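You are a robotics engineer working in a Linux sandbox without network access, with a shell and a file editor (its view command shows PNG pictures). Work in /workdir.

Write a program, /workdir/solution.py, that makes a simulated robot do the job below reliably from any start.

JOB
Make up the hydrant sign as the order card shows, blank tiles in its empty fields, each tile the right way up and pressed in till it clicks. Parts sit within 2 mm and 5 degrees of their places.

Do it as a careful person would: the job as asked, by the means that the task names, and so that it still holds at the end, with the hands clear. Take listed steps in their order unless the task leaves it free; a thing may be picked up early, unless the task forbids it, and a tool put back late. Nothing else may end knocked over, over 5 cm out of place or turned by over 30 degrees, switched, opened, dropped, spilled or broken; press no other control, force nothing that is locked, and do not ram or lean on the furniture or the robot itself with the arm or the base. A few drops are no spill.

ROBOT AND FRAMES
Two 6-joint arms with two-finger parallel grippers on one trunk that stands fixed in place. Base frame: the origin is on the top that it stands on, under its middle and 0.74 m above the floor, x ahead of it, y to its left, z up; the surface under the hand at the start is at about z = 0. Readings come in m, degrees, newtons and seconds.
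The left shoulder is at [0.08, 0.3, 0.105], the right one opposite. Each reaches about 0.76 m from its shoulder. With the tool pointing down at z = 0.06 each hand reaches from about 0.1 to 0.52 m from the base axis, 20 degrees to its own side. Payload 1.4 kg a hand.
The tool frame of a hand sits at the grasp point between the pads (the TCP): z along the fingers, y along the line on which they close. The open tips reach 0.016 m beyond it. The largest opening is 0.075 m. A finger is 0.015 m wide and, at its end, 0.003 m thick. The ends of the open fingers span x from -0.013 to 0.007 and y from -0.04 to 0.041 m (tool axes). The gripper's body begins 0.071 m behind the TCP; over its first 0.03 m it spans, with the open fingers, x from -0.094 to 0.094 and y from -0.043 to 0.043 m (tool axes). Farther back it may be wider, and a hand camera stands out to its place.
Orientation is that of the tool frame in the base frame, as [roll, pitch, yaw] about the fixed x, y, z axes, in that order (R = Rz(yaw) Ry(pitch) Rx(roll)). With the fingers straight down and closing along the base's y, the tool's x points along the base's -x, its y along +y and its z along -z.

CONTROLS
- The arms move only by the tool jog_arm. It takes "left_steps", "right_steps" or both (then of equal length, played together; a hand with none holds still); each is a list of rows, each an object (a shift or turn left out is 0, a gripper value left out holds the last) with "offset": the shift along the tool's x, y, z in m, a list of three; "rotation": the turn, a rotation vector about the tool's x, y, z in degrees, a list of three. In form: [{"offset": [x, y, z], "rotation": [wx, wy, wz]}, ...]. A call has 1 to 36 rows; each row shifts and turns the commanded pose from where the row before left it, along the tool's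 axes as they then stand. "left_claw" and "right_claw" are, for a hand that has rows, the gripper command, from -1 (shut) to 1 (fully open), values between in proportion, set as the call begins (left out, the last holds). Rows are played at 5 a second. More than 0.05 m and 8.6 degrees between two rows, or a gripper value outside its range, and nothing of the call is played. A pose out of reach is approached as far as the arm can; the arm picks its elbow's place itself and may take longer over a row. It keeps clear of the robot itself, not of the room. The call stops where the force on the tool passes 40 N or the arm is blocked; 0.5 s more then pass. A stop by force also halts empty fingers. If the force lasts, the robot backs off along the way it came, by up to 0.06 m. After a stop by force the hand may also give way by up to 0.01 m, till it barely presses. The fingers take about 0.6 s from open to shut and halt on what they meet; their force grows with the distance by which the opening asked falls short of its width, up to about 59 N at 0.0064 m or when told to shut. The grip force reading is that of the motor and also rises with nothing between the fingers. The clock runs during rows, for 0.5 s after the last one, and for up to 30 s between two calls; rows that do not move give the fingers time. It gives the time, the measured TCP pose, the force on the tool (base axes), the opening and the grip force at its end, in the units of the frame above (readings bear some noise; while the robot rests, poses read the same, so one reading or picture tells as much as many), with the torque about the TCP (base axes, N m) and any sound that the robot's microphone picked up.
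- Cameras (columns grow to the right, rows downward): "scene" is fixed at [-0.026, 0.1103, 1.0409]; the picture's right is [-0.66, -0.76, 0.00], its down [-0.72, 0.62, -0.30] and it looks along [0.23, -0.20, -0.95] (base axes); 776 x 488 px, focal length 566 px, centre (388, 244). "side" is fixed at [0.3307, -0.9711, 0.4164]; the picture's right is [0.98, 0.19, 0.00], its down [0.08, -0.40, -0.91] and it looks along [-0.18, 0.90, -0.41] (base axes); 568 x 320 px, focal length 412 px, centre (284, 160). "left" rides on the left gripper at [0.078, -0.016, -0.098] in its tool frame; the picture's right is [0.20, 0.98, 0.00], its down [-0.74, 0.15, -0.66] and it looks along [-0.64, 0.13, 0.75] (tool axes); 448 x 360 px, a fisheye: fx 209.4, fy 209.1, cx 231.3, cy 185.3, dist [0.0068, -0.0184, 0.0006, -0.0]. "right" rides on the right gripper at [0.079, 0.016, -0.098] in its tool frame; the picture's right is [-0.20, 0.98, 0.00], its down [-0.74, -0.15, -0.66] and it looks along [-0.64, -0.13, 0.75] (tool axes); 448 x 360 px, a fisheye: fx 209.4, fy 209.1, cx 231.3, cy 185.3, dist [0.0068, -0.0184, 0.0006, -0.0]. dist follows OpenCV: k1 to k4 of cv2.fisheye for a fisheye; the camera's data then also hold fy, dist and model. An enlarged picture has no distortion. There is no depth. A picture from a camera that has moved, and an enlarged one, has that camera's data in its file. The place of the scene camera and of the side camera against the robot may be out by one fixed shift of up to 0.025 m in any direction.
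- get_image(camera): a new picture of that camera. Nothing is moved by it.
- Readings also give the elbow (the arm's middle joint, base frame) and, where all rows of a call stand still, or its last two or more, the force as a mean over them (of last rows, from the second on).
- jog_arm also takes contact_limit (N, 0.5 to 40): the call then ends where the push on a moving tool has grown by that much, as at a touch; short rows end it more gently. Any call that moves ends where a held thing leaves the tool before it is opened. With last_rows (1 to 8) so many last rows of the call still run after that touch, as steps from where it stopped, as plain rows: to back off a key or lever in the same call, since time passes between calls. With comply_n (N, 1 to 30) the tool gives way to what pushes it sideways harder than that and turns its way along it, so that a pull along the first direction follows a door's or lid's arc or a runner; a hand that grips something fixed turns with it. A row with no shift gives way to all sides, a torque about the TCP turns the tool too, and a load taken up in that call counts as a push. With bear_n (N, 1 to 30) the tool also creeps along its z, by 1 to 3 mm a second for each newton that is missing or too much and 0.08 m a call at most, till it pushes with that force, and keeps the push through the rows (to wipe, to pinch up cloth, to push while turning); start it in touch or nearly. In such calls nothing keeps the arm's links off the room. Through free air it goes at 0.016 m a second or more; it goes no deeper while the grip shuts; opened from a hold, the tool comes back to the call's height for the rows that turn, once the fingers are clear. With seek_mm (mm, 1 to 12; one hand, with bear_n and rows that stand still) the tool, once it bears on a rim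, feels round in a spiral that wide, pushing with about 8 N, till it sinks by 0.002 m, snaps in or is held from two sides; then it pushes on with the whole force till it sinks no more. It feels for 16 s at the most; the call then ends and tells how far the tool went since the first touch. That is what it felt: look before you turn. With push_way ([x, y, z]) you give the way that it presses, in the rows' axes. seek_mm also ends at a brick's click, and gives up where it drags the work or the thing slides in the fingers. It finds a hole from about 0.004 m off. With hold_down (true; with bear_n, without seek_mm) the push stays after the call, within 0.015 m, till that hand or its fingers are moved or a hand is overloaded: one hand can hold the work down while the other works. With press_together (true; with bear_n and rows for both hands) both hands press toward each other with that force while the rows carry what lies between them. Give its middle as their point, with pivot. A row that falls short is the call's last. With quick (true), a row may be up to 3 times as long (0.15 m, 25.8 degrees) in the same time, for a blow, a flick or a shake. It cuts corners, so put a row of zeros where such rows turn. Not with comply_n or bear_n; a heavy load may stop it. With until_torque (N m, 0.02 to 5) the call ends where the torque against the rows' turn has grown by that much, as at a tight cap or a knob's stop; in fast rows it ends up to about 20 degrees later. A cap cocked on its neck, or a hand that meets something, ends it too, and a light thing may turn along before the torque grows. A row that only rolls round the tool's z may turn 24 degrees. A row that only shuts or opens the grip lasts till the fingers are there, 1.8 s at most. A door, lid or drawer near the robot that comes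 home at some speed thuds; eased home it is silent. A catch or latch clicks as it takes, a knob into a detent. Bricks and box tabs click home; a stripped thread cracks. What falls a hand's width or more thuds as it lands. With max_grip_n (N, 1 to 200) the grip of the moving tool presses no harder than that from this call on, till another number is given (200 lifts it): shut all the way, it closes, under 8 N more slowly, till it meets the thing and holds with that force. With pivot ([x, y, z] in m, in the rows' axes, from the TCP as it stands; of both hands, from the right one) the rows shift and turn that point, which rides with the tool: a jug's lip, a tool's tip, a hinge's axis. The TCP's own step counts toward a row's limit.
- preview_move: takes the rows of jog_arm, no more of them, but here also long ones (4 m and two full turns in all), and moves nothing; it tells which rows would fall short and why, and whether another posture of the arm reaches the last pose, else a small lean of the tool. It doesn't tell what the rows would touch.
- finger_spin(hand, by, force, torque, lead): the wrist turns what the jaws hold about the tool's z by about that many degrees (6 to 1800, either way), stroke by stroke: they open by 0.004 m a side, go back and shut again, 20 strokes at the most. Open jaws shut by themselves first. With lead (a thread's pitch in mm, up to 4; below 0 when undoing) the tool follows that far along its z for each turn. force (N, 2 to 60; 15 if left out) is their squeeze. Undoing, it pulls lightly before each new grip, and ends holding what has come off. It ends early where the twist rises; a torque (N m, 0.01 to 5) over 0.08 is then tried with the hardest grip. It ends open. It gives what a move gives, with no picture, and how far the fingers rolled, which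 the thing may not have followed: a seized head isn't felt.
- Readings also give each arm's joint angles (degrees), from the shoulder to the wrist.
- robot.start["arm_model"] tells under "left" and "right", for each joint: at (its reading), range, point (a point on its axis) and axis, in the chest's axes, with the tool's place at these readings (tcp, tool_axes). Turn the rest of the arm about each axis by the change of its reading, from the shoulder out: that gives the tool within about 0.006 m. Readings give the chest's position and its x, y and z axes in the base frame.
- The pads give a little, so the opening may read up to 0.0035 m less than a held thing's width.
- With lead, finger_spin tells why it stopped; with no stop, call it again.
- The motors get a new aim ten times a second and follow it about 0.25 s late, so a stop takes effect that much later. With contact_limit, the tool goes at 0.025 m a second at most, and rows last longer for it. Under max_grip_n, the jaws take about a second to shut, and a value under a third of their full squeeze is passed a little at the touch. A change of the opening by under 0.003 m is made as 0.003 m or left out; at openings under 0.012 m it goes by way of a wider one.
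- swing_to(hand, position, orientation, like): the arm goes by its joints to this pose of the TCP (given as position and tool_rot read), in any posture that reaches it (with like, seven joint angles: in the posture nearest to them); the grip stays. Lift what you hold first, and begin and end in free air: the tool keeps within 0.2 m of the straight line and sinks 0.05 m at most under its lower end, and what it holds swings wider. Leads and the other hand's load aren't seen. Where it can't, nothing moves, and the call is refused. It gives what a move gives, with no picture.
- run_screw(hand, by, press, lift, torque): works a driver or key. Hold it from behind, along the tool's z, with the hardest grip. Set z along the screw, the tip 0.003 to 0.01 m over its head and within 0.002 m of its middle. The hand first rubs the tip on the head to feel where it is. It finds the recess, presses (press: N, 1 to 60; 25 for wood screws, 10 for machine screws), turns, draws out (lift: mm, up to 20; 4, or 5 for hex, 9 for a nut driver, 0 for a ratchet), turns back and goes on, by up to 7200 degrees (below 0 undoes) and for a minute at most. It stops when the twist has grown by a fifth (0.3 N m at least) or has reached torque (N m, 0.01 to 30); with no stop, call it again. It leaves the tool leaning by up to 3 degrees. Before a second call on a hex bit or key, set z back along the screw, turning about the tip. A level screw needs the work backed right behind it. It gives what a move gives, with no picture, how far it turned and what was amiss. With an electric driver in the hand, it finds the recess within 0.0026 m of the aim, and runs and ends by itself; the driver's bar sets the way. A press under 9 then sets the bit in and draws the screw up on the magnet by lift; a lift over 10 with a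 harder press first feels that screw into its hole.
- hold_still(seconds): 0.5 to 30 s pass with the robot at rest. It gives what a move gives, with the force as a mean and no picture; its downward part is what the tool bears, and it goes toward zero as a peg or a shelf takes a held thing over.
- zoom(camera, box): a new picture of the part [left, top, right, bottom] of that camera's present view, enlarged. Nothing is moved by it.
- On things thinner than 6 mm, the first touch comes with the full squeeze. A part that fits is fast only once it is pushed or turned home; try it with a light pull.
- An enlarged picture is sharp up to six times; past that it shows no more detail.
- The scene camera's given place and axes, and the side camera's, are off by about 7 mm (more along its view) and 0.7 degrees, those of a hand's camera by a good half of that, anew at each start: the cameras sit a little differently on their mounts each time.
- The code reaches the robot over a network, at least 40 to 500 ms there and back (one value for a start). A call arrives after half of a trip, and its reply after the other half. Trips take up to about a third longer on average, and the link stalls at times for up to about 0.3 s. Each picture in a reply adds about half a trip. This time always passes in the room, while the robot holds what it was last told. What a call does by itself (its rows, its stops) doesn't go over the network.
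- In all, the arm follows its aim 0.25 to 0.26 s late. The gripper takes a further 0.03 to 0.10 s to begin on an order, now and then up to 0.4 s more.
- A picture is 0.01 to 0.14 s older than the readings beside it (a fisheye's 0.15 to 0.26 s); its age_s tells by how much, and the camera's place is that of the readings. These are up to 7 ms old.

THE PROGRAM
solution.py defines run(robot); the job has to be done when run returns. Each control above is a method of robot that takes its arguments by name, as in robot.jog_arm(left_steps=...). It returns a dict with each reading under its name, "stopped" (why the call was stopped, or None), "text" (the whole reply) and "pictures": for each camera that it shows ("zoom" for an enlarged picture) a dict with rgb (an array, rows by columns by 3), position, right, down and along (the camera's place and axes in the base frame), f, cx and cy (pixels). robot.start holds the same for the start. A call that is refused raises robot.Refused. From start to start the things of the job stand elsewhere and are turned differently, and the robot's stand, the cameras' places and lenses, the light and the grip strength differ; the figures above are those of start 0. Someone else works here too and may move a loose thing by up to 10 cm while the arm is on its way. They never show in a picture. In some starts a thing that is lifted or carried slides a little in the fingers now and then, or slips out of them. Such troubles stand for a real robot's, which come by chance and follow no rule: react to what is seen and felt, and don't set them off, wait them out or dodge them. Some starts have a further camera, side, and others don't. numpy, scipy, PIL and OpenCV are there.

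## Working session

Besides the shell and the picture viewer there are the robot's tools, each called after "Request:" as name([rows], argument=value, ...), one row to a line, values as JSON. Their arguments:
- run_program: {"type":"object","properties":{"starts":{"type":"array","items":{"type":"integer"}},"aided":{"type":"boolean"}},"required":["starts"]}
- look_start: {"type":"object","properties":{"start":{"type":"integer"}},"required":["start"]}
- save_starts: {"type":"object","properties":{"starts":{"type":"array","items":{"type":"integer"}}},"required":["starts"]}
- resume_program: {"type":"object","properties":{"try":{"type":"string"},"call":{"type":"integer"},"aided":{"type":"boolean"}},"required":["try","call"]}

Start 0 reads:
time_s: 0.0
left_position: [0.3987, 0.2959, 0.1205]
left_tool_rot: [-179.6, -0.4, 180.0]
left_wrist_force: [0.4, -0.2, 1.1]
left_torque: [0.01, 0.01, -0.01]
left_width: 0.075
left_grip_force: 0.1
left_joint angles: [0.4, 25.3, 0.0, 74.6, 80.5, 89.6, 0.5]
left_elbow: [0.1929, 0.2991, 0.3439]
right_position: [0.3969, -0.2965, 0.1206]
right_tool_rot: [179.8, -1.8, 179.9]
right_wrist_force: [0.1, -0.3, -0.4]
right_torque: [0.02, 0.0, 0.0]
right_width: 0.075
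right_grip_force: 0.0
right_joint angles: [0.4, 26.2, 0.0, 73.6, 82.0, 89.7, 0.5]
right_elbow: [0.197, -0.299, 0.342]
chest position: [-0.0, -0.0001, 0.1051]
chest axes: [[1.0, 0.0, 0.0], [0.0, 1.0, 0.0], [0.0, 0.0, 1.0]]
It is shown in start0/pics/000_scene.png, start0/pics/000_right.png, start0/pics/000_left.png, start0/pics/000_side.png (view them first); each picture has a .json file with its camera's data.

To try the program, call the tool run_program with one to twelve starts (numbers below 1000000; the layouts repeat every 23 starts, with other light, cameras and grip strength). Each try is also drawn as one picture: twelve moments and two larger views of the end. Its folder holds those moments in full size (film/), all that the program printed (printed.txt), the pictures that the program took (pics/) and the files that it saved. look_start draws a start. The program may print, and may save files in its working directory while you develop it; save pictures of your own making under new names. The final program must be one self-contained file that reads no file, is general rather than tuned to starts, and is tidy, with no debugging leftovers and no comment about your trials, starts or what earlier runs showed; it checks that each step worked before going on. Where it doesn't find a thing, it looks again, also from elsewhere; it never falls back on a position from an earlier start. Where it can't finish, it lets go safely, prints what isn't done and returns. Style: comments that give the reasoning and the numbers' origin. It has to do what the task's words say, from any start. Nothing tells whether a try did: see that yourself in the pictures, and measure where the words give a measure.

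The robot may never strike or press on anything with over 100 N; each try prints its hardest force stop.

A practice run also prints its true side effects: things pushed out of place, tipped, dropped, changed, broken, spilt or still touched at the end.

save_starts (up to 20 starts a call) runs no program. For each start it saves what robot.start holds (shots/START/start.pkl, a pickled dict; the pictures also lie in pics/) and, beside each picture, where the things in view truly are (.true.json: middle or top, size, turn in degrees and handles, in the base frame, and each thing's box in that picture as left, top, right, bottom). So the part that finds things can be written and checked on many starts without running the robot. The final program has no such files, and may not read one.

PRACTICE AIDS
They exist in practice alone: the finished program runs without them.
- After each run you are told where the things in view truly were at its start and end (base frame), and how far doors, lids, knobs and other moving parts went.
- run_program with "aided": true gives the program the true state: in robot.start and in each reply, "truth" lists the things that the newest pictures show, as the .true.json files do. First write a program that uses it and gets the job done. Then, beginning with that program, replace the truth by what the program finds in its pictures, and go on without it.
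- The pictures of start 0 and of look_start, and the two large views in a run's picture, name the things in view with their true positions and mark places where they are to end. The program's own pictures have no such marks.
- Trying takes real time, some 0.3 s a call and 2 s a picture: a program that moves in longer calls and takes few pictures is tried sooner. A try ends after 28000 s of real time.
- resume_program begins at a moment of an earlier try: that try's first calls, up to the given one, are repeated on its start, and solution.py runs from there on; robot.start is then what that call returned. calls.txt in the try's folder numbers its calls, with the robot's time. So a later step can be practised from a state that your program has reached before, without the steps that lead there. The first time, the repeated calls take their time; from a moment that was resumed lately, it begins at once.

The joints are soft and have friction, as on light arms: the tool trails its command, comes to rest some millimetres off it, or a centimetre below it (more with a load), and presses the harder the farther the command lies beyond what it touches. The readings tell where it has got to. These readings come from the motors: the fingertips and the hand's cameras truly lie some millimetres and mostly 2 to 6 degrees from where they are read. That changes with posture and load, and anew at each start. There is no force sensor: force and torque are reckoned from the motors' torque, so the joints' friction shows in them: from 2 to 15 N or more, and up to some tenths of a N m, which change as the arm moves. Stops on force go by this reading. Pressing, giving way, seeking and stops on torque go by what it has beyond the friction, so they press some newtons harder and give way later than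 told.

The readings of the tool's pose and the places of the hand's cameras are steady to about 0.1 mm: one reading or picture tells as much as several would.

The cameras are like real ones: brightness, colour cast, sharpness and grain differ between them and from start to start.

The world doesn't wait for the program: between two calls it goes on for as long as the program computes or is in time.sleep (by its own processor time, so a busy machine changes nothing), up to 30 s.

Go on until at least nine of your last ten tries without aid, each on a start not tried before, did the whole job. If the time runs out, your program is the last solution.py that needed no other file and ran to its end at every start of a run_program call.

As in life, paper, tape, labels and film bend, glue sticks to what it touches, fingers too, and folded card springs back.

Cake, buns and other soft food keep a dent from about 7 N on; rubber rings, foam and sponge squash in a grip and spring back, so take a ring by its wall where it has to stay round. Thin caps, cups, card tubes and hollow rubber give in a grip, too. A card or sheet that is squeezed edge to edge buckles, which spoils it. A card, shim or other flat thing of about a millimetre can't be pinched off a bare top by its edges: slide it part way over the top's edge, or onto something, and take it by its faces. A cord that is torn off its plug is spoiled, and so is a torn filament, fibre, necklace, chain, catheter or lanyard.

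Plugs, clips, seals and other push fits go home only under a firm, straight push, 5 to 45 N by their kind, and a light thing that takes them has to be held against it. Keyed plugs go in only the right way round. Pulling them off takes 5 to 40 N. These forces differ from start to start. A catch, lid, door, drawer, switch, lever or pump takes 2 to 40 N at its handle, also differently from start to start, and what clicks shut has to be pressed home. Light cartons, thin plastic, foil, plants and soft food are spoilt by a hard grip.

```bash
cd /workdir; ls -laR . | head -60; cat start0/pics/*.json; python3 -c "import cv2, scipy, numpy, sys; print(cv2.__version__, scipy.__version__, numpy.__version__, sys.version)"; nproc; free -g; pip list 2>/dev/null
```

```text
.:
total 16
drwxr-xr-x  4 agent agent 4096 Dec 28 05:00 .
drwxr-xr-x 22 root  root  4096 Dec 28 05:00 ..
drwxr-xr-x  2 agent agent 4096 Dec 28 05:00 pics
drwxr-xr-x  3 agent agent 4096 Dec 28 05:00 start0

./pics:
total 8
drwxr-xr-x 2 agent agent 4096 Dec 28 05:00 .
drwxr-xr-x 4 agent agent 4096 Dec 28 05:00 ..

./start0:
total 12
drwxr-xr-x 3 agent agent 4096 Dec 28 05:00 .
drwxr-xr-x 4 agent agent 4096 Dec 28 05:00 ..
drwxr-xr-x 2 agent agent 4096 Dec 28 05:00 pics

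./start0/pics:
total 1308
drwxr-xr-x 2 agent agent   4096 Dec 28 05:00 .
drwxr-xr-x 3 agent agent   4096 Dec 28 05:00 ..
-rw-r--r-- 1 agent agent    272 Jan  1  1970 000_left.json
-rw-r--r-- 1 agent agent 205330 Jan  1  1970 000_left.png
-rw-r--r-- 1 agent agent    274 Jan  1  1970 000_right.json
-rw-r--r-- 1 agent agent 241885 Jan  1  1970 000_right.png
-rw-r--r-- 1 agent agent    197 Jan  1  1970 000_scene.json
-rw-r--r-- 1 agent agent 536852 Jan  1  1970 000_scene.png
-rw-r--r-- 1 agent agent    198 Jan  1  1970 000_side.json
-rw-r--r-- 1 agent agent 318166 Jan  1  1970 000_side.png
{"position": [0.3217, 0.2795, 0.2202], "right": [-0.2037, 0.9791, -0.0037], "down": [0.7428, 0.157, 0.6508], "along": [0.6377, 0.1299, -0.7593], "f": 209.4, "cx": 231.3, "cy": 185.3, "fy": 209.1, "dist": [0.0068, -0.0184, 0.0006, -0.0], "model": "fisheye", "age_s": 0.233}{"position": [0.3212, -0.2808, 0.2217], "right": [0.2042, 0.9789, -0.0001], "down": [0.7579, -0.1581, 0.6329], "along": [0.6196, -0.1294, -0.7742], "f": 209.4, "cx": 231.3, "cy": 185.3, "fy": 209.1, "dist": [0.0068, -0.0184, 0.0006, -0.0], "model": "fisheye", "age_s": 0.19}{"position": [-0.026, 0.1103, 1.0409], "right": [-0.655, -0.7557, 0.0], "down": [-0.721, 0.6249, -0.2996], "along": [0.2264, -0.1962, -0.9541], "f": 565.9, "cx": 388.0, "cy": 244.0, "age_s": 0.034}{"position": [0.3307, -0.9711, 0.4164], "right": [0.9813, 0.1924, 0.0], "down": [0.0782, -0.3989, -0.9137], "along": [-0.1758, 0.8966, -0.4065], "f": 412.1, "cx": 284.0, "cy": 160.0, "age_s": 0.037}4.12.0 1.16.1 2.3.5 3.13.15 (main, Aug  5 2026, 12:25:43) [GCC 15.3.0]
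2
               total        used        free      shared  buff/cache   available
Mem:               3           0           3           0           0           3
Swap:              0           0           0
```

View /workdir/start0/pics/000_scene.png

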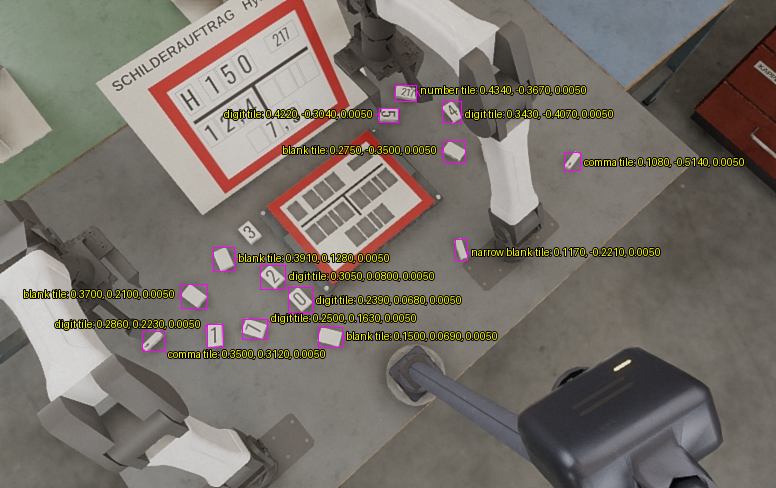

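View /workdir/start0/pics/000_right.png

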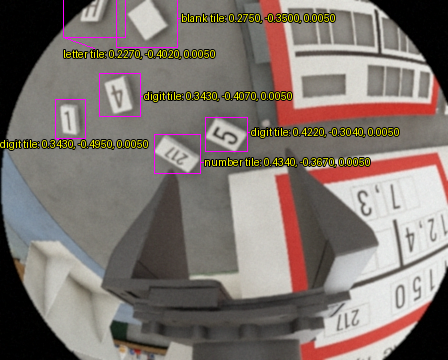

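View /workdir/start0/pics/000_left.png

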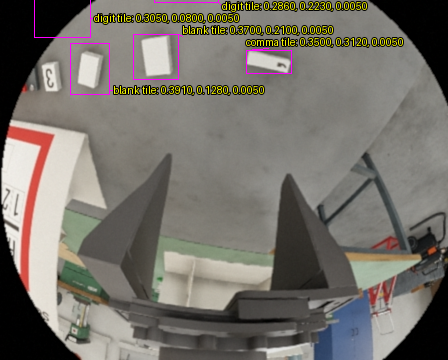

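View /workdir/start0/pics/000_side.png

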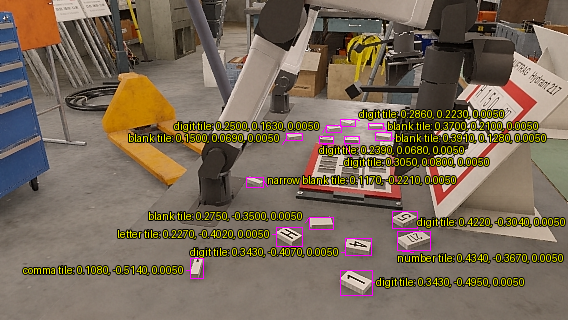

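Request:
save_starts(starts=[0,1,2,3,4,5,6,7,8,9,10,11])

```text
shots/0: start.pkl, pics/000_scene.true.json, pics/000_right.true.json, pics/000_left.true.json, pics/000_side.true.json
shots/1: start.pkl, pics/000_scene.true.json, pics/000_right.true.json, pics/000_left.true.json, pics/000_side.true.json
shots/2: start.pkl, pics/000_scene.true.json, pics/000_right.true.json, pics/000_left.true.json, pics/000_side.true.json
shots/3: start.pkl, pics/000_scene.true.json, pics/000_right.true.json, pics/000_left.true.json, pics/000_side.true.json
shots/4: start.pkl, pics/000_scene.true.json, pics/000_right.true.json, pics/000_left.true.json, pics/000_side.true.json
shots/5: start.pkl, pics/000_scene.true.json, pics/000_right.true.json, pics/000_left.true.json, pics/000_side.true.json
shots/6: start.pkl, pics/000_scene.true.json, pics/000_right.true.json, pics/000_left.true.json, pics/000_side.true.json
shots/7: start.pkl, pics/000_scene.true.json, pics/000_right.true.json, pics/000_left.true.json, pics/000_side.true.json
shots/8: start.pkl, pics/000_scene.true.json, pics/000_right.true.json, pics/000_left.true.json, pics/000_side.true.json
shots/9: start.pkl, pics/000_scene.true.json, pics/000_right.true.json, pics/000_left.true.json, pics/000_side.true.json
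shots/10: start.pkl, pics/000_scene.true.json, pics/000_right.true.json, pics/000_left.true.json, pics/000_side.true.json
shots/11: start.pkl, pics/000_scene.true.json, pics/000_right.true.json, pics/000_left.true.json, pics/000_side.true.json
```

Request:
save_starts(starts=[12,13,14,15,16,17,18,19,20,21,22])

```text
shots/12: start.pkl, pics/000_scene.true.json, pics/000_right.true.json, pics/000_left.true.json, pics/000_side.true.json
shots/13: start.pkl, pics/000_scene.true.json, pics/000_right.true.json, pics/000_left.true.json, pics/000_side.true.json
shots/14: start.pkl, pics/000_scene.true.json, pics/000_right.true.json, pics/000_left.true.json, pics/000_side.true.json
shots/15: start.pkl, pics/000_scene.true.json, pics/000_right.true.json, pics/000_left.true.json, pics/000_side.true.json
shots/16: start.pkl, pics/000_scene.true.json, pics/000_right.true.json, pics/000_left.true.json, pics/000_side.true.json
shots/17: start.pkl, pics/000_scene.true.json, pics/000_right.true.json, pics/000_left.true.json, pics/000_side.true.json
shots/18: start.pkl, pics/000_scene.true.json, pics/000_right.true.json, pics/000_left.true.json, pics/000_side.true.json
shots/19: start.pkl, pics/000_scene.true.json, pics/000_right.true.json, pics/000_left.true.json, pics/000_side.true.json
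shots/20: start.pkl, pics/000_scene.true.json, pics/000_right.true.json, pics/000_left.true.json, pics/000_side.true.json
shots/21: start.pkl, pics/000_scene.true.json, pics/000_right.true.json, pics/000_left.true.json, pics/000_side.true.json
shots/22: start.pkl, pics/000_scene.true.json, pics/000_right.true.json, pics/000_left.true.json, pics/000_side.true.json
```

```bash
cd /workdir; mkdir -p dev view; python3 -c "
import pickle, numpy as np, cv2
ims=[]
for s in range(12):
    d=pickle.load(open(f'shots/{s}/start.pkl','rb'))
    print(s,[(c,p['rgb'].shape,round(p['f']),np.round(p['position'],2)) for c,p in d['pictures'].items()], d['left_position'], d['right_position'])
    ims.append(d['pictures']['scene']['rgb'])
H=max(i.shape[0] for i in ims);W=max(i.shape[1] for i in ims)
def pad(i):
    o=np.zeros((H,W,3),np.uint8);o[:i.shape[0],:i.shape[1]]=i;return o
for k in range(3):
    a=[pad(i) for i in ims[4*k:4*k+4]]
    cv2.imwrite(f'view/sc{k}.png',np.vstack([np.hstack(a[:2]),np.hstack(a[2:])])[:,:,::-1])
"
```

```text
0 [('scene', (488, 776, 3), 566, array([-0.03,  0.11,  1.04])), ('right', (360, 448, 3), 209, array([ 0.32, -0.28,  0.22])), ('left', (360, 448, 3), 209, array([0.32, 0.28, 0.22])), ('side', (320, 568, 3), 412, array([ 0.33, -0.97,  0.42]))] [0.3987, 0.2959, 0.1205] [0.3969, -0.2965, 0.1206]
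1 [('scene', (488, 776, 3), 454, array([ 0.05, -0.3 ,  1.06])), ('right', (360, 448, 3), 209, array([ 0.32, -0.28,  0.22])), ('left', (360, 448, 3), 209, array([0.32, 0.28, 0.22])), ('side', (320, 568, 3), 440, array([-0.1 , -1.35,  0.35]))] [0.3964, 0.2958, 0.1152] [0.3967, -0.2966, 0.1208]
2 [('scene', (488, 776, 3), 462, array([ 0.02, -0.44,  1.04])), ('right', (360, 448, 3), 209, array([ 0.32, -0.28,  0.22])), ('left', (360, 448, 3), 209, array([0.32, 0.28, 0.22])), ('side', (320, 568, 3), 440, array([ 0.45, -1.73,  0.67]))] [0.3979, 0.296, 0.117] [0.3971, -0.2956, 0.1205]
3 [('scene', (488, 776, 3), 562, array([ 0.02, -0.06,  1.02])), ('right', (360, 448, 3), 209, array([ 0.32, -0.28,  0.23])), ('left', (360, 448, 3), 209, array([0.32, 0.28, 0.21])), ('side', (320, 568, 3), 421, array([0.36, 0.77, 0.35]))] [0.3979, 0.2959, 0.1094] [0.3981, -0.2953, 0.1281]
4 [('scene', (488, 776, 3), 577, array([ 0.03, -0.01,  1.05])), ('right', (360, 448, 3), 209, array([ 0.32, -0.28,  0.22])), ('left', (360, 448, 3), 209, array([0.32, 0.28, 0.22])), ('side', (320, 568, 3), 440, array([-0.38, -0.7 ,  0.53]))] [0.3969, 0.2958, 0.1162] [0.3976, -0.2961, 0.1206]
5 [('scene', (488, 776, 3), 488, array([0.08, 0.08, 1.07])), ('right', (360, 448, 3), 209, array([ 0.32, -0.28,  0.22])), ('left', (360, 448, 3), 209, array([0.32, 0.28, 0.22])), ('side', (320, 568, 3), 440, array([-0.39, -0.69,  0.36]))] [0.3961, 0.2962, 0.1155] [0.3977, -0.2965, 0.1205]
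6 [('scene', (488, 776, 3), 494, array([0.05, 0.03, 1.02])), ('right', (360, 448, 3), 209, array([ 0.32, -0.28,  0.22])), ('left', (360, 448, 3), 209, array([0.32, 0.28, 0.22])), ('side', (320, 568, 3), 440, array([-0.45, -0.97,  0.54]))] [0.3964, 0.2957, 0.1151] [0.3974, -0.2966, 0.1206]
7 [('scene', (488, 776, 3), 663, array([-0.15, -0.07,  1.03])), ('right', (360, 448, 3), 209, array([ 0.32, -0.28,  0.22])), ('left', (360, 448, 3), 209, array([0.32, 0.28, 0.21])), ('side', (320, 568, 3), 433, array([ 0.29, -0.91,  0.5 ]))] [0.3977, 0.2954, 0.1086] [0.3982, -0.296, 0.1205]
8 [('scene', (488, 776, 3), 579, array([-0.07,  0.  ,  1.  ])), ('right', (360, 448, 3), 209, array([ 0.32, -0.28,  0.22])), ('left', (360, 448, 3), 209, array([0.32, 0.28, 0.22])), ('side', (320, 568, 3), 440, array([ 0.29, -0.9 ,  0.34]))] [0.3958, 0.2963, 0.1149] [0.397, -0.2958, 0.1205]
9 [('scene', (488, 776, 3), 512, array([ 0.12, -0.01,  1.05])), ('right', (360, 448, 3), 209, array([ 0.32, -0.28,  0.23])), ('left', (360, 448, 3), 209, array([0.32, 0.28, 0.23])), ('side', (320, 568, 3), 440, array([-0.45, -0.42,  0.52]))] [0.3986, 0.2958, 0.1269] [0.3974, -0.2957, 0.1271]
10 [('scene', (488, 776, 3), 552, array([-0.03, -0.04,  1.06])), ('right', (360, 448, 3), 209, array([ 0.32, -0.28,  0.23])), ('left', (360, 448, 3), 209, array([0.32, 0.28, 0.23])), ('side', (320, 568, 3), 440, array([-0.63, -0.86,  0.6 ]))] [0.397, 0.2954, 0.1256] [0.3989, -0.2963, 0.1271]
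11 [('scene', (488, 776, 3), 601, array([-0.12,  0.02,  0.99])), ('right', (360, 448, 3), 209, array([ 0.32, -0.28,  0.22])), ('left', (360, 448, 3), 209, array([0.32, 0.28, 0.21])), ('side', (320, 568, 3), 440, array([-0.4 ,  0.63,  0.43]))] [0.3966, 0.2962, 0.1145] [0.3981, -0.2962, 0.1206]
```

View /workdir/view/sc0.png

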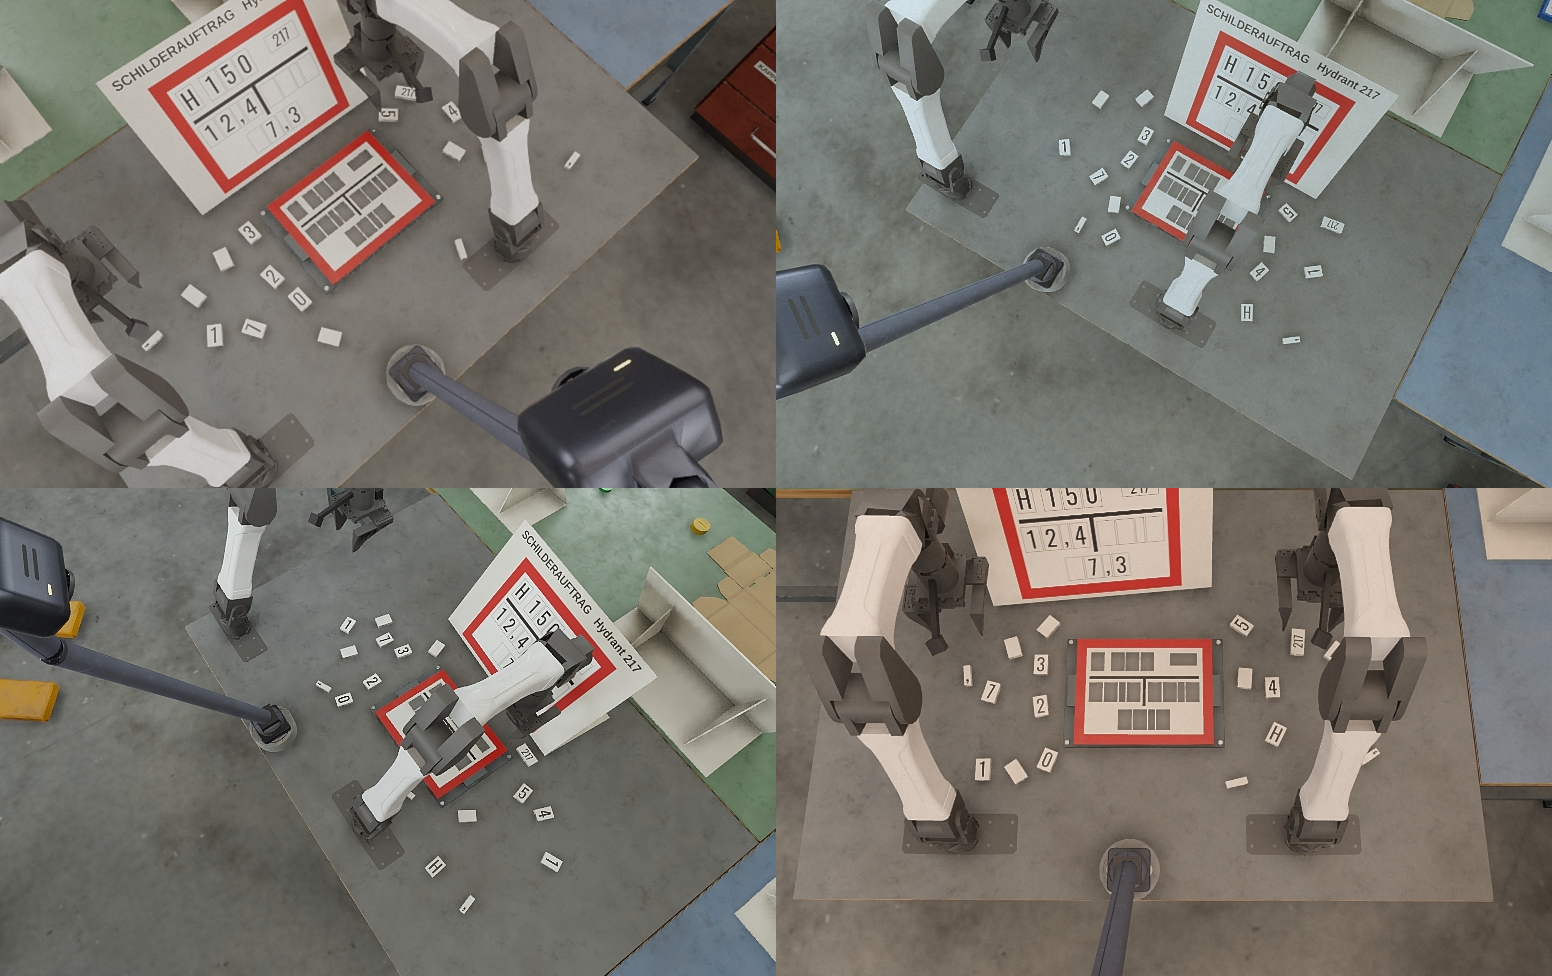

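View /workdir/view/sc1.png

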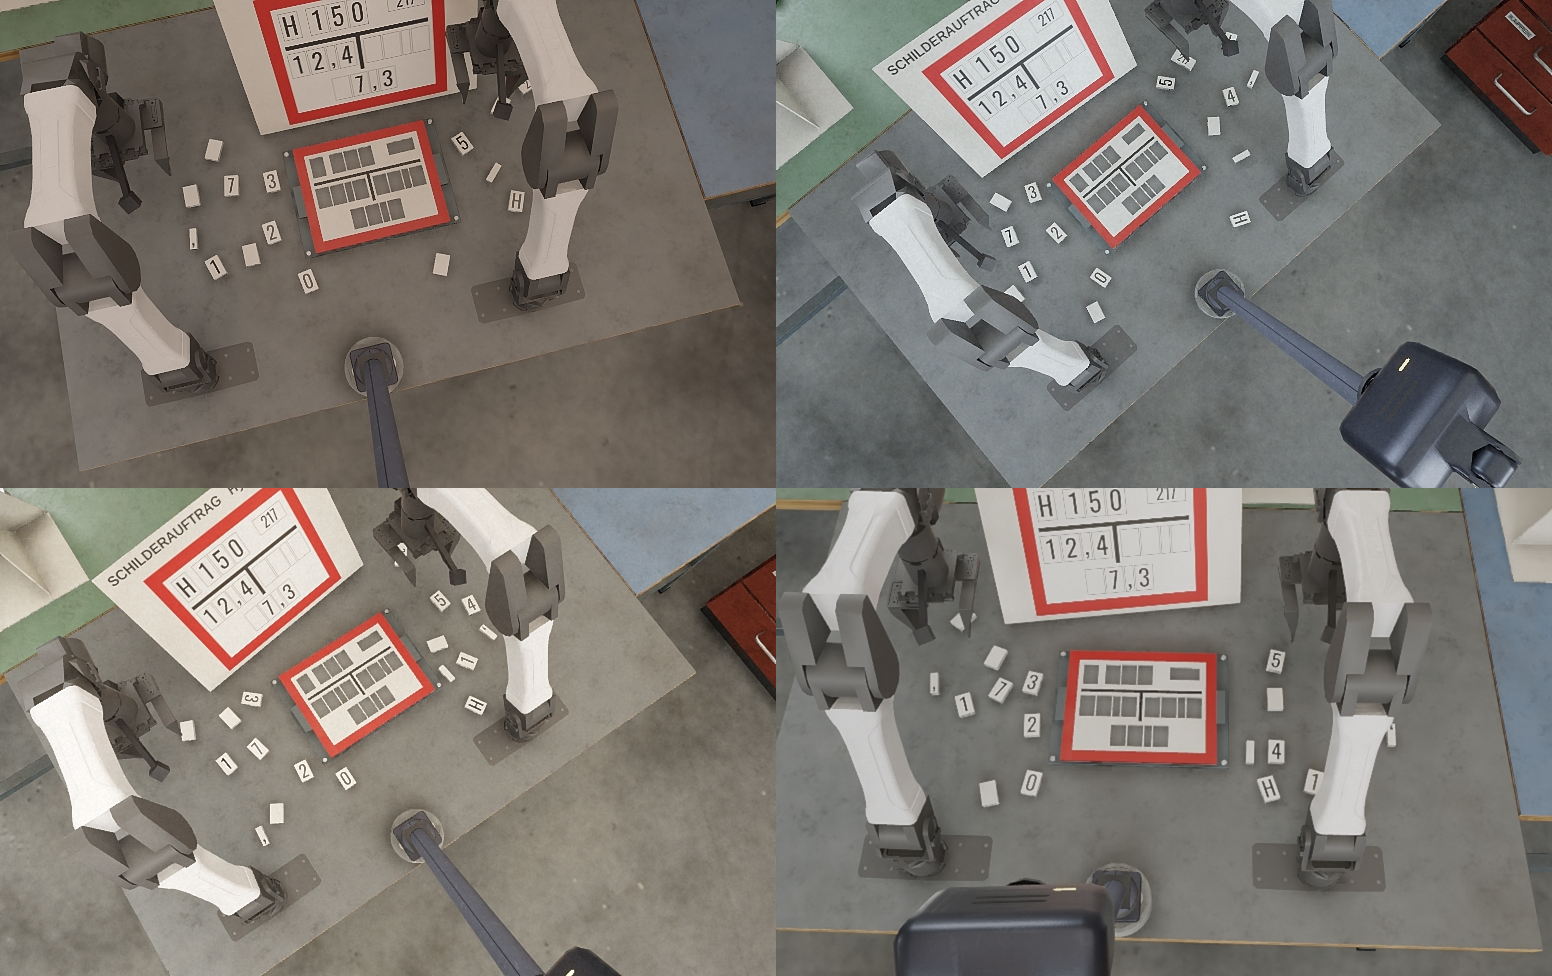

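View /workdir/view/sc2.png

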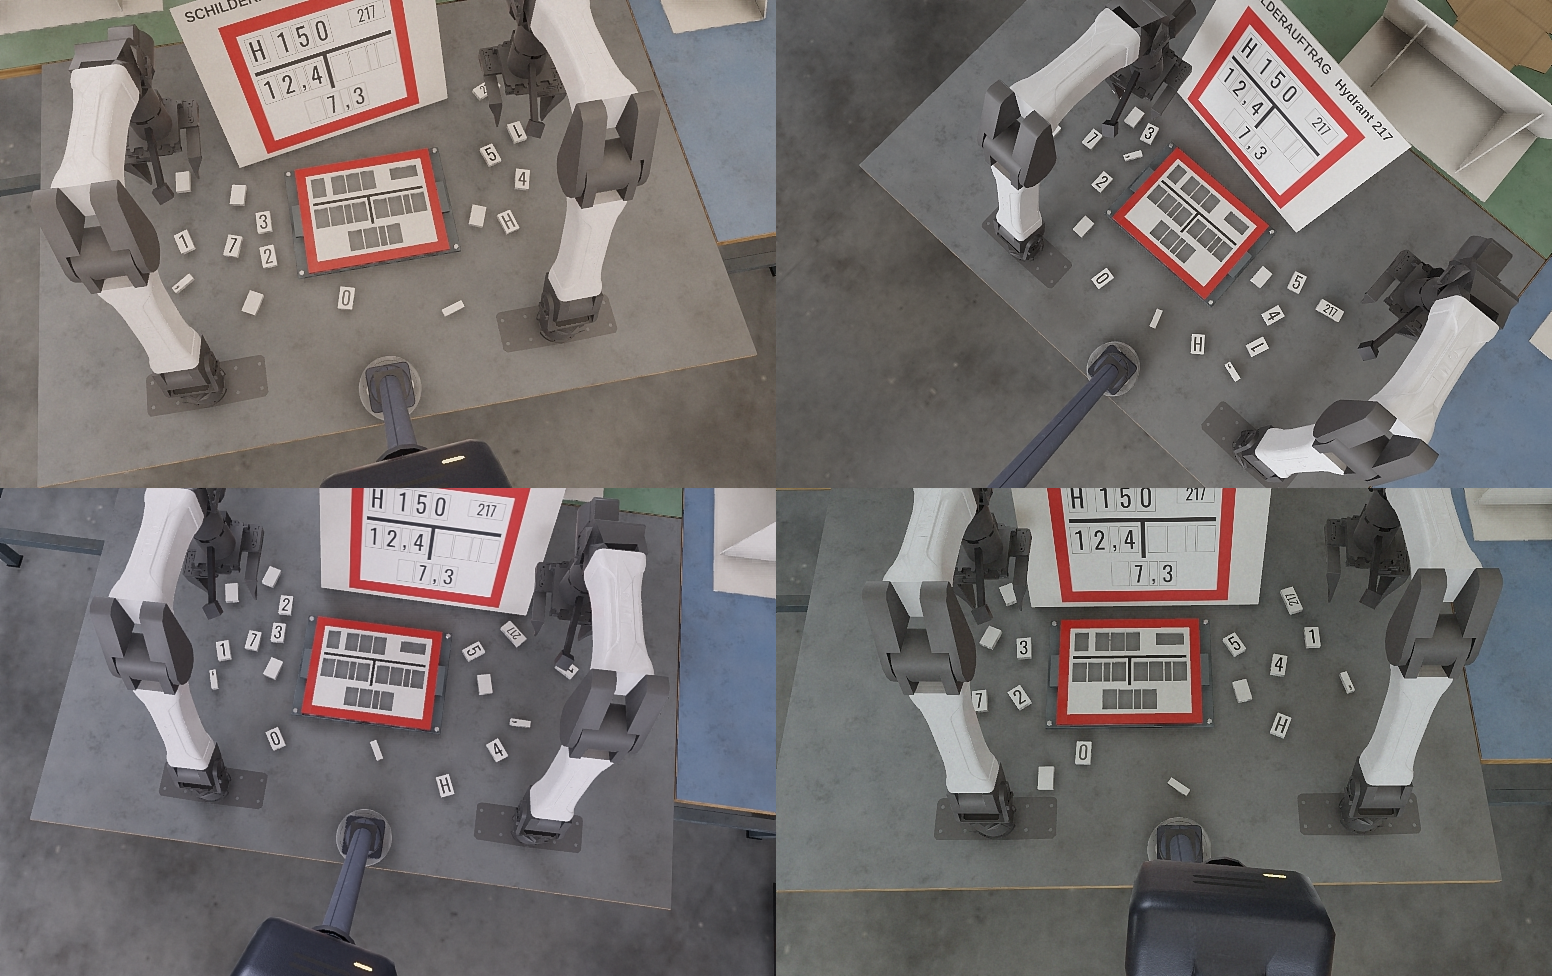

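```bash
cd /workdir; python3 -c "
import pickle, numpy as np, cv2, json
ims=[]
for s in range(12,23):
    d=pickle.load(open(f'shots/{s}/start.pkl','rb'))
    print(s,[(c,round(p['f']),np.round(p['position'],2).tolist()) for c,p in d['pictures'].items() if c in('scene','side')])
    ims.append(cv2.resize(d['pictures']['scene']['rgb'],None,fx=.66,fy=.66,interpolation=cv2.INTER_AREA))
ims.append(ims[0]*0)
cv2.imwrite(f'view/sc3.png',np.vstack([np.hstack(ims[3*k:3*k+3]) for k in range(4)])[:,:,::-1])
import glob
allp=[]
for s in range(23):
    T={}
    for f in glob.glob(f'shots/{s}/pics/*.true.json'):
        for t in json.load(open(f))['things']:
            T[(t['name'],tuple(t['centre']))]=t
    ts=list(T.values())
    P=np.array([t['centre'][:2] for t in ts])
    D=np.linalg.norm(P[:,None]-P[None],axis=2)+np.eye(len(P))
    print(s,len(ts),'x',P[:,0].min(),P[:,0].max(),'y',P[:,1].min(),P[:,1].max(),'mind',D.min().round(3), set(t['name'] for t in ts if 'tile' not in t['name']), set(t['tilt'] for t in ts))
    allp+=ts
im=np.full((700,1400,3),255,np.uint8)
for t in allp:
    x,y=t['centre'][:2]; a=np.radians(t['yaw'])
    p=(int(700-y*1000),int(650-x*1000))
    cv2.circle(im,p,3,(0,0,255) if 'comma' in t['name'] or 'narrow' in t['name'] else (255,0,0) if 'number' in t['name'] else (0,0,0),-1)
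    u=np.array([-np.sin(a),np.cos(a)])*15
    cv2.line(im,p,(int(p[0]-u[1]),int(p[1]-u[0])),(0,150,0))
for y in(.3,-.3): cv2.circle(im,(int(700-y*1000),590),30,(0,0,0))
cv2.circle(im,(700,650),30,(0,0,0))
cv2.imwrite('view/dist.png',im)
"
```

```text
12 [('scene', 528, [-0.0, 0.02, 1.05]), ('side', 440, [0.32, 1.12, 0.42])]
13 [('scene', 598, [-0.03, 0.06, 0.99]), ('side', 396, [0.01, -0.94, 0.34])]
14 [('scene', 536, [-0.03, -0.15, 1.03]), ('side', 440, [0.27, 0.93, 0.44])]
15 [('scene', 559, [-0.01, 0.08, 1.04]), ('side', 440, [0.16, -1.25, 0.37])]
16 [('scene', 517, [0.08, -0.01, 1.01]), ('side', 440, [-0.53, 0.84, 0.61])]
17 [('scene', 542, [-0.05, -0.06, 1.02]), ('side', 440, [0.27, -1.17, 0.53])]
18 [('scene', 557, [0.01, -0.06, 1.02]), ('side', 440, [0.44, -1.15, 0.66])]
19 [('scene', 664, [-0.09, -0.44, 1.37]), ('side', 425, [0.13, -1.05, 0.34])]
20 [('scene', 491, [-0.05, -0.17, 0.98]), ('side', 440, [-0.37, 0.72, 0.32])]
21 [('scene', 510, [-0.01, -0.01, 1.0]), ('side', 420, [0.2, 0.8, 0.42])]
22 [('scene', 670, [0.27, -0.27, 1.45]), ('side', 440, [-0.42, -1.6, 0.76])]
0 16 x 0.108 0.434 y -0.514 0.312 mind 0.064 set() {0}
1 16 x 0.13 0.481 y -0.563 0.129 mind 0.069 set() {0}
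2 16 x 0.129 0.452 y -0.591 0.145 mind 0.057 set() {0}
3 16 x 0.15 0.449 y -0.425 0.309 mind 0.053 set() {0}
4 16 x 0.146 0.456 y -0.499 0.266 mind 0.054 set() {0}
5 16 x 0.087 0.456 y -0.394 0.325 mind 0.057 set() {0}
6 16 x 0.146 0.506 y -0.364 0.267 mind 0.05 set() {0}
7 16 x 0.162 0.483 y -0.432 0.333 mind 0.043 set() {0}
8 16 x 0.115 0.53 y -0.41 0.326 mind 0.056 set() {0}
9 16 x 0.113 0.442 y -0.248 0.428 mind 0.07 set() {0}
10 16 x 0.116 0.496 y -0.348 0.339 mind 0.062 set() {0}
11 16 x 0.108 0.479 y -0.305 0.403 mind 0.07 set() {0}
12 16 x 0.118 0.455 y -0.48 0.263 mind 0.056 set() {0}
13 16 x 0.122 0.415 y -0.506 0.249 mind 0.053 set() {0}
14 16 x 0.128 0.46 y -0.231 0.41 mind 0.051 set() {0}
15 16 x 0.084 0.476 y -0.371 0.344 mind 0.054 set() {0}
16 16 x 0.085 0.482 y -0.322 0.344 mind 0.06 set() {0}
17 16 x 0.104 0.441 y -0.38 0.353 mind 0.065 set() {0}
18 16 x 0.124 0.393 y -0.432 0.326 mind 0.056 set() {0}
19 16 x 0.079 0.419 y -0.592 0.123 mind 0.068 set() {0}
20 16 x 0.129 0.476 y -0.249 0.435 mind 0.053 set() {0}
21 16 x 0.059 0.406 y -0.341 0.33 mind 0.059 set() {0}
22 16 x 0.103 0.468 y -0.604 0.128 mind 0.066 set() {0}
```

View /workdir/view/sc3.png

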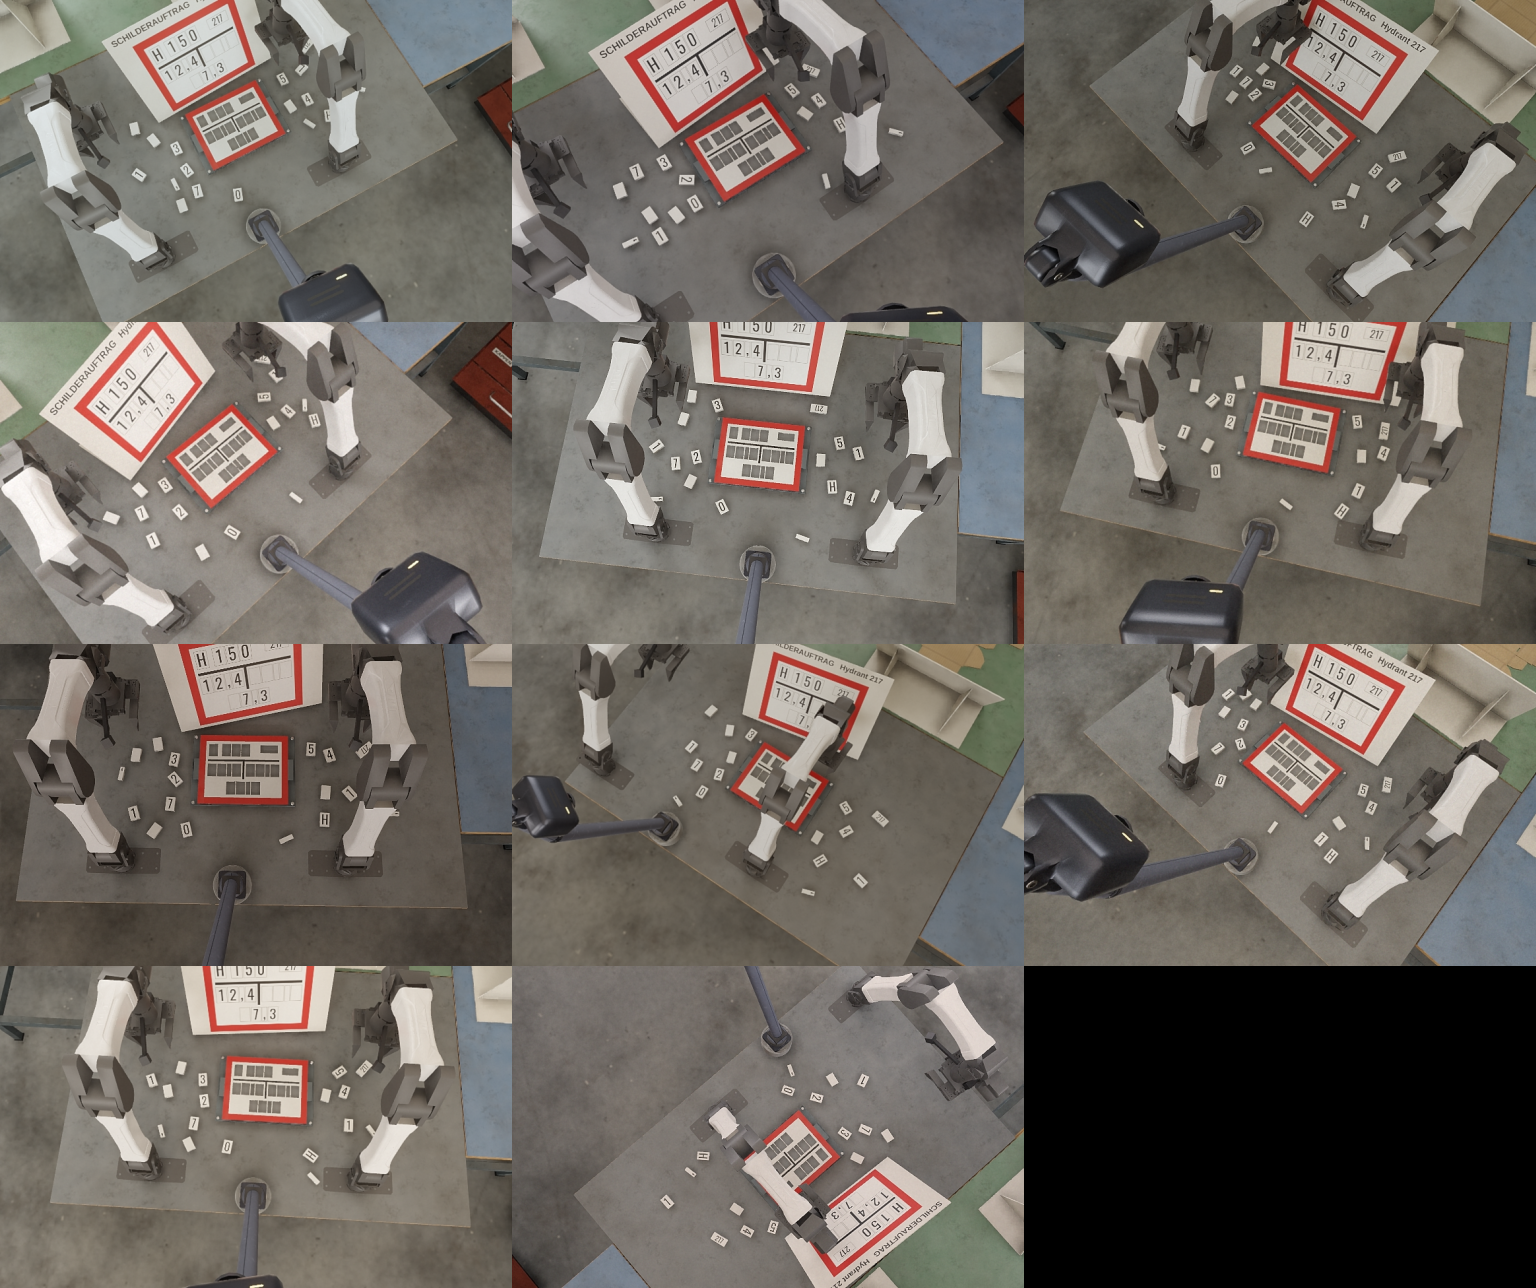

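View /workdir/view/dist.png

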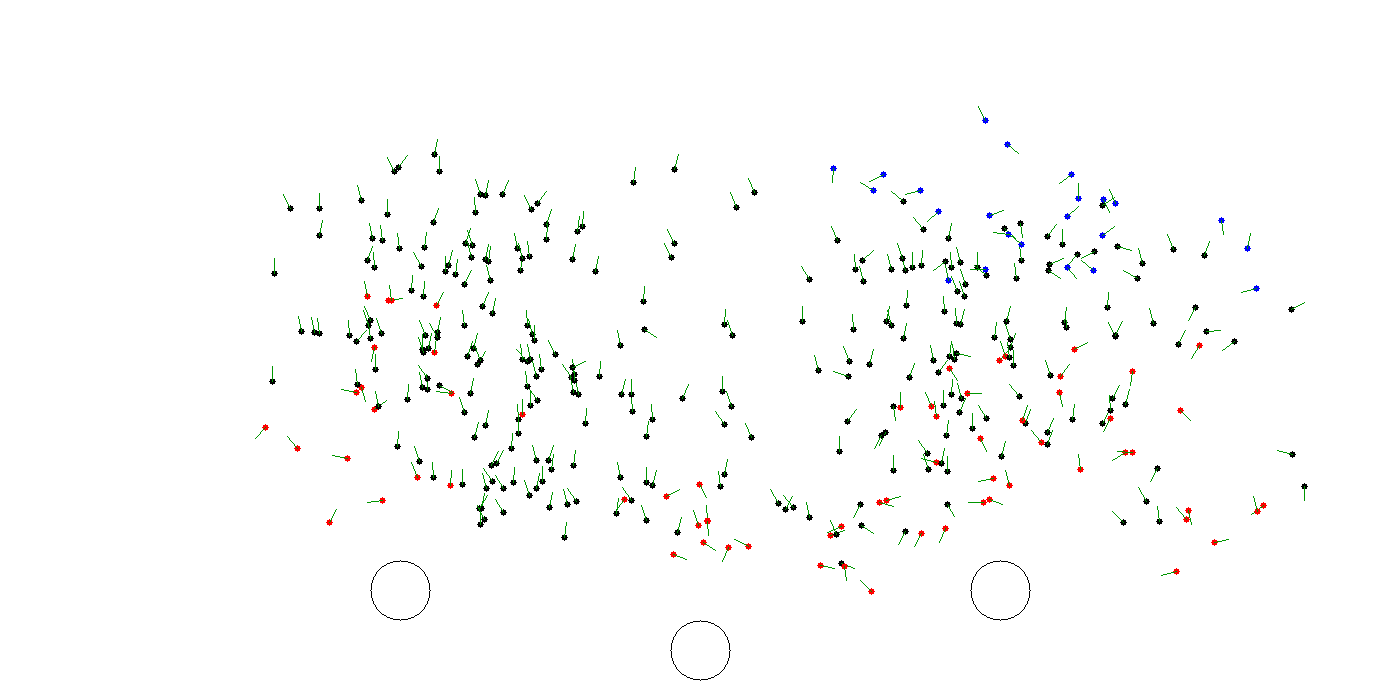

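```bash
cd /workdir; cat > solution.py <<'E'
import numpy as np, os, sys, pickle, time
from scipy.spatial.transform import Rotation as Rot
def show(r):
    print({k:v for k,v in r.items() if k not in('text','pictures','truth','arm_model')}, list(r.get('pictures',{})))
def run(robot):
    print(os.getcwd(), os.path.exists('/workdir/dev'))
    p=robot.start['pictures']['scene']
    r=robot.zoom(camera='scene',box=[255,120,450,300]); print(r['text']); print({k:(v.shape if k=='rgb' else v) for k,v in r['pictures']['zoom'].items()})
    r=robot.zoom(camera='scene',box=[290,170,390,250]); print({k:(v.shape if k=='rgb' else v) for k,v in r['pictures']['zoom'].items()})
    r=robot.zoom(camera='scene',box=[0,0,388,244]); print({k:(v.shape if k=='rgb' else v) for k,v in r['pictures']['zoom'].items()})
    r=robot.zoom(camera='right',box=[150,80,290,200]); print({k:(v.shape if k=='rgb' else v) for k,v in r['pictures']['zoom'].items()})
    r=robot.jog_arm(right_steps=[{'offset':[0.02,0.01,0]}]*5); print(r['text']); show(r)
    r=robot.jog_arm(right_steps=[{'offset':[0,0,0]}]*2); show(r)
    r=robot.swing_to(hand='right',position=[0.33,-0.1,0.06],orientation=[180,0,180]); print(r['text']); show(r)
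    r=robot.get_image(camera='right'); show(r)
    r=robot.zoom(camera='right',box=[150,40,320,200]); print({k:(v.shape if k=='rgb' else v) for k,v in r['pictures']['zoom'].items()})
    r=robot.hold_still(seconds=0.5); print(r['text'])
    r=robot.preview_move(right_steps=[{'offset':[0,0,-0.2]}]); print(r['text'])
    r=robot.swing_to(hand='right',position=[0.33,-0.1,0.06],orientation=[180,0,-90]); show(r)
    r=robot.get_image(camera='right'); show(r)
    r=robot.zoom(camera='right',box=[150,40,320,200]); print({k:(v.shape if k=='rgb' else v) for k,v in r['pictures']['zoom'].items()})
    r=robot.zoom(camera='side',box=[290,140,420,220]); print({k:(v.shape if k=='rgb' else v) for k,v in r['pictures']['zoom'].items()})
    print(r.get('truth'))
E
```

```text
(no output)
```

Request:
run_program(starts=[0], aided=true)

```text
start 0: the program ran to its end; ended at 9 s after 15 calls; force stops 0; side effects: none; picture: runs/003_start0/film.png
truly, at the start (base frame, m): letter tile middle [0.227, -0.402, 0.005], turned -122.0 degrees; digit tile middle [0.286, 0.223, 0.005], turned -123.0 degrees; digit tile middle [0.422, -0.304, 0.005], turned 138.0 degrees; digit tile middle [0.239, 0.068, 0.005], turned -87.0 degrees; number tile middle [0.434, -0.367, 0.005], turned -141.0 degrees; digit tile middle [0.343, -0.495, 0.005], turned 63.0 degrees; digit tile middle [0.305, 0.08, 0.005], turned -82.0 degrees; comma tile middle [0.35, 0.312, 0.005], turned -173.0 degrees; digit tile middle [0.343, -0.407, 0.005], turned -96.0 degrees; blank tile middle [0.275, -0.35, 0.005], turned -74.0 degrees; blank tile middle [0.391, 0.128, 0.005], turned -103.0 degrees; narrow blank tile middle [0.117, -0.221, 0.005], turned 65.0 degrees; blank tile middle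 [0.15, 0.069, 0.005], turned -55.0 degrees; blank tile middle [0.37, 0.21, 0.005], turned -76.0 degrees; digit tile middle [0.25, 0.163, 0.005], turned -57.0 degrees; comma tile middle [0.108, -0.514, 0.005], turned -169.0 degrees
truly, at the end (base frame, m): letter tile middle [0.227, -0.402, 0.005], turned -122.0 degrees; digit tile middle [0.286, 0.223, 0.005], turned -123.0 degrees; digit tile middle [0.422, -0.304, 0.005], turned 138.0 degrees; digit tile middle [0.239, 0.068, 0.005], turned -87.0 degrees; number tile middle [0.434, -0.367, 0.005], turned -141.0 degrees; digit tile middle [0.343, -0.495, 0.005], turned 63.0 degrees; digit tile middle [0.305, 0.08, 0.005], turned -82.0 degrees; comma tile middle [0.35, 0.312, 0.005], turned -173.0 degrees; digit tile middle [0.343, -0.407, 0.005], turned -96.0 degrees; blank tile middle [0.275, -0.35, 0.005], turned -74.0 degrees; blank tile middle [0.391, 0.128, 0.005], turned -103.0 degrees; narrow blank tile middle [0.117, -0.221, 0.005], turned 65.0 degrees; blank tile middle [0.15, 0.069, 0.005], turned -55.0 degrees; blank tile middle [0.37, 0.21, 0.005], turned -76.0 degrees; digit tile middle [0.25, 0.163, 0.005], turned -57.0 degrees; comma tile middle [0.108, -0.514, 0.005], turned -169.0 degrees
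307, -0.9711,  0.4164]), 'right': array([0.9813, 0.1924, 0.    ]), 'down': array([ 0.0782, -0.3989, -0.9137]), 'along': array([-0.1758,  0.8966, -0.4065]), 'f': 1648.3, 'cx': 0.0, 'cy': 80.0, 'age_s': 0.027, 'rgb': (320, 568, 3)}
[{'name': 'letter tile', 'centre': [0.227, -0.402, 0.005], 'size': [0.025, 0.038, 0.009], 'yaw': -122.0, 'tilt': 0, 'foot_top_z': [0.0, 0.009]}, {'name': 'digit tile', 'centre': [0.286, 0.223, 0.005], 'size': [0.025, 0.038, 0.009], 'yaw': -123.0, 'tilt': 0, 'foot_top_z': [0.0, 0.009]}, {'name': 'digit tile', 'centre': [0.422, -0.304, 0.005], 'size': [0.025, 0.038, 0.009], 'yaw': 138.0, 'tilt': 0, 'foot_top_z': [0.0, 0.009]}, {'name': 'digit tile', 'centre': [0.239, 0.068, 0.005], 'size': [0.025, 0.038, 0.009], 'yaw': -87.0, 'tilt': 0, 'foot_top_z': [0.0, 0.009]}, {'name': 'number tile', 'centre': [0.434, -0.367, 0.005], 'size': [0.05, 0.024, 0.009], 'yaw': -141.0, 'tilt': 0, 'foot_top_z': [0.0, 0.009]}, {'name': 'digit tile', 'centre': [0.343, -0.495, 0.005], 'size': [0.025, 0.038, 0.009], 'yaw': 63.0, 'tilt': 0, 'foot_top_z': [0.0, 0.009]}, {'name': 'digit tile', 'centre': [0.305, 0.08, 0.005], 'size': [0.025, 0.038, 0.009], 'yaw': -82.0, 'tilt': 0, 'foot_top_z': [0.0, 0.009]}, {'name': 'comma tile', 'centre': [0.35, 0.312, 0.005], 'size': [0.012, 0.038, 0.009], 'yaw': -173.0, 'tilt': 0, 'foot_top_z': [0.0, 0.009]}, {'name': 'digit tile', 'centre': [0.343, -0.407, 0.005], 'size': [0.025, 0.038, 0.009], 'yaw': -96.0, 'tilt': 0, 'foot_top_z': [0.0, 0.009]}, {'name': 'blank tile', 'centre': [0.275, -0.35, 0.005], 'size': [0.025, 0.038, 0.009], 'yaw': -74.0, 'tilt': 0, 'foot_top_z': [0.0, 0.009]}, {'name': 'blank tile', 'centre': [0.391, 0.128, 0.005], 'size': [0.025, 0.038, 0.009], 'yaw': -103.0, 'tilt': 0, 'foot_top_z': [0.0, 0.009]}, {'name': 'narrow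 blank tile', 'centre': [0.117, -0.221, 0.005], 'size': [0.012, 0.038, 0.009], 'yaw': 65.0, 'tilt': 0, 'foot_top_z': [0.0, 0.009]}, {'name': 'blank tile', 'centre': [0.15, 0.069, 0.005], 'size': [0.025, 0.038, 0.009], 'yaw': -55.0, 'tilt': 0, 'foot_top_z': [0.0, 0.009]}, {'name': 'blank tile', 'centre': [0.37, 0.21, 0.005], 'size': [0.025, 0.038, 0.009], 'yaw': -76.0, 'tilt': 0, 'foot_top_z': [0.0, 0.009]}, {'name': 'digit tile', 'centre': [0.25, 0.163, 0.005], 'size': [0.025, 0.038, 0.009], 'yaw': -57.0, 'tilt': 0, 'foot_top_z': [0.0, 0.009]}, {'name': 'comma tile', 'centre': [0.108, -0.514, 0.005], 'size': [0.012, 0.038, 0.009], 'yaw': -169.0, 'tilt': 0, 'foot_top_z': [0.0, 0.009]}]
```

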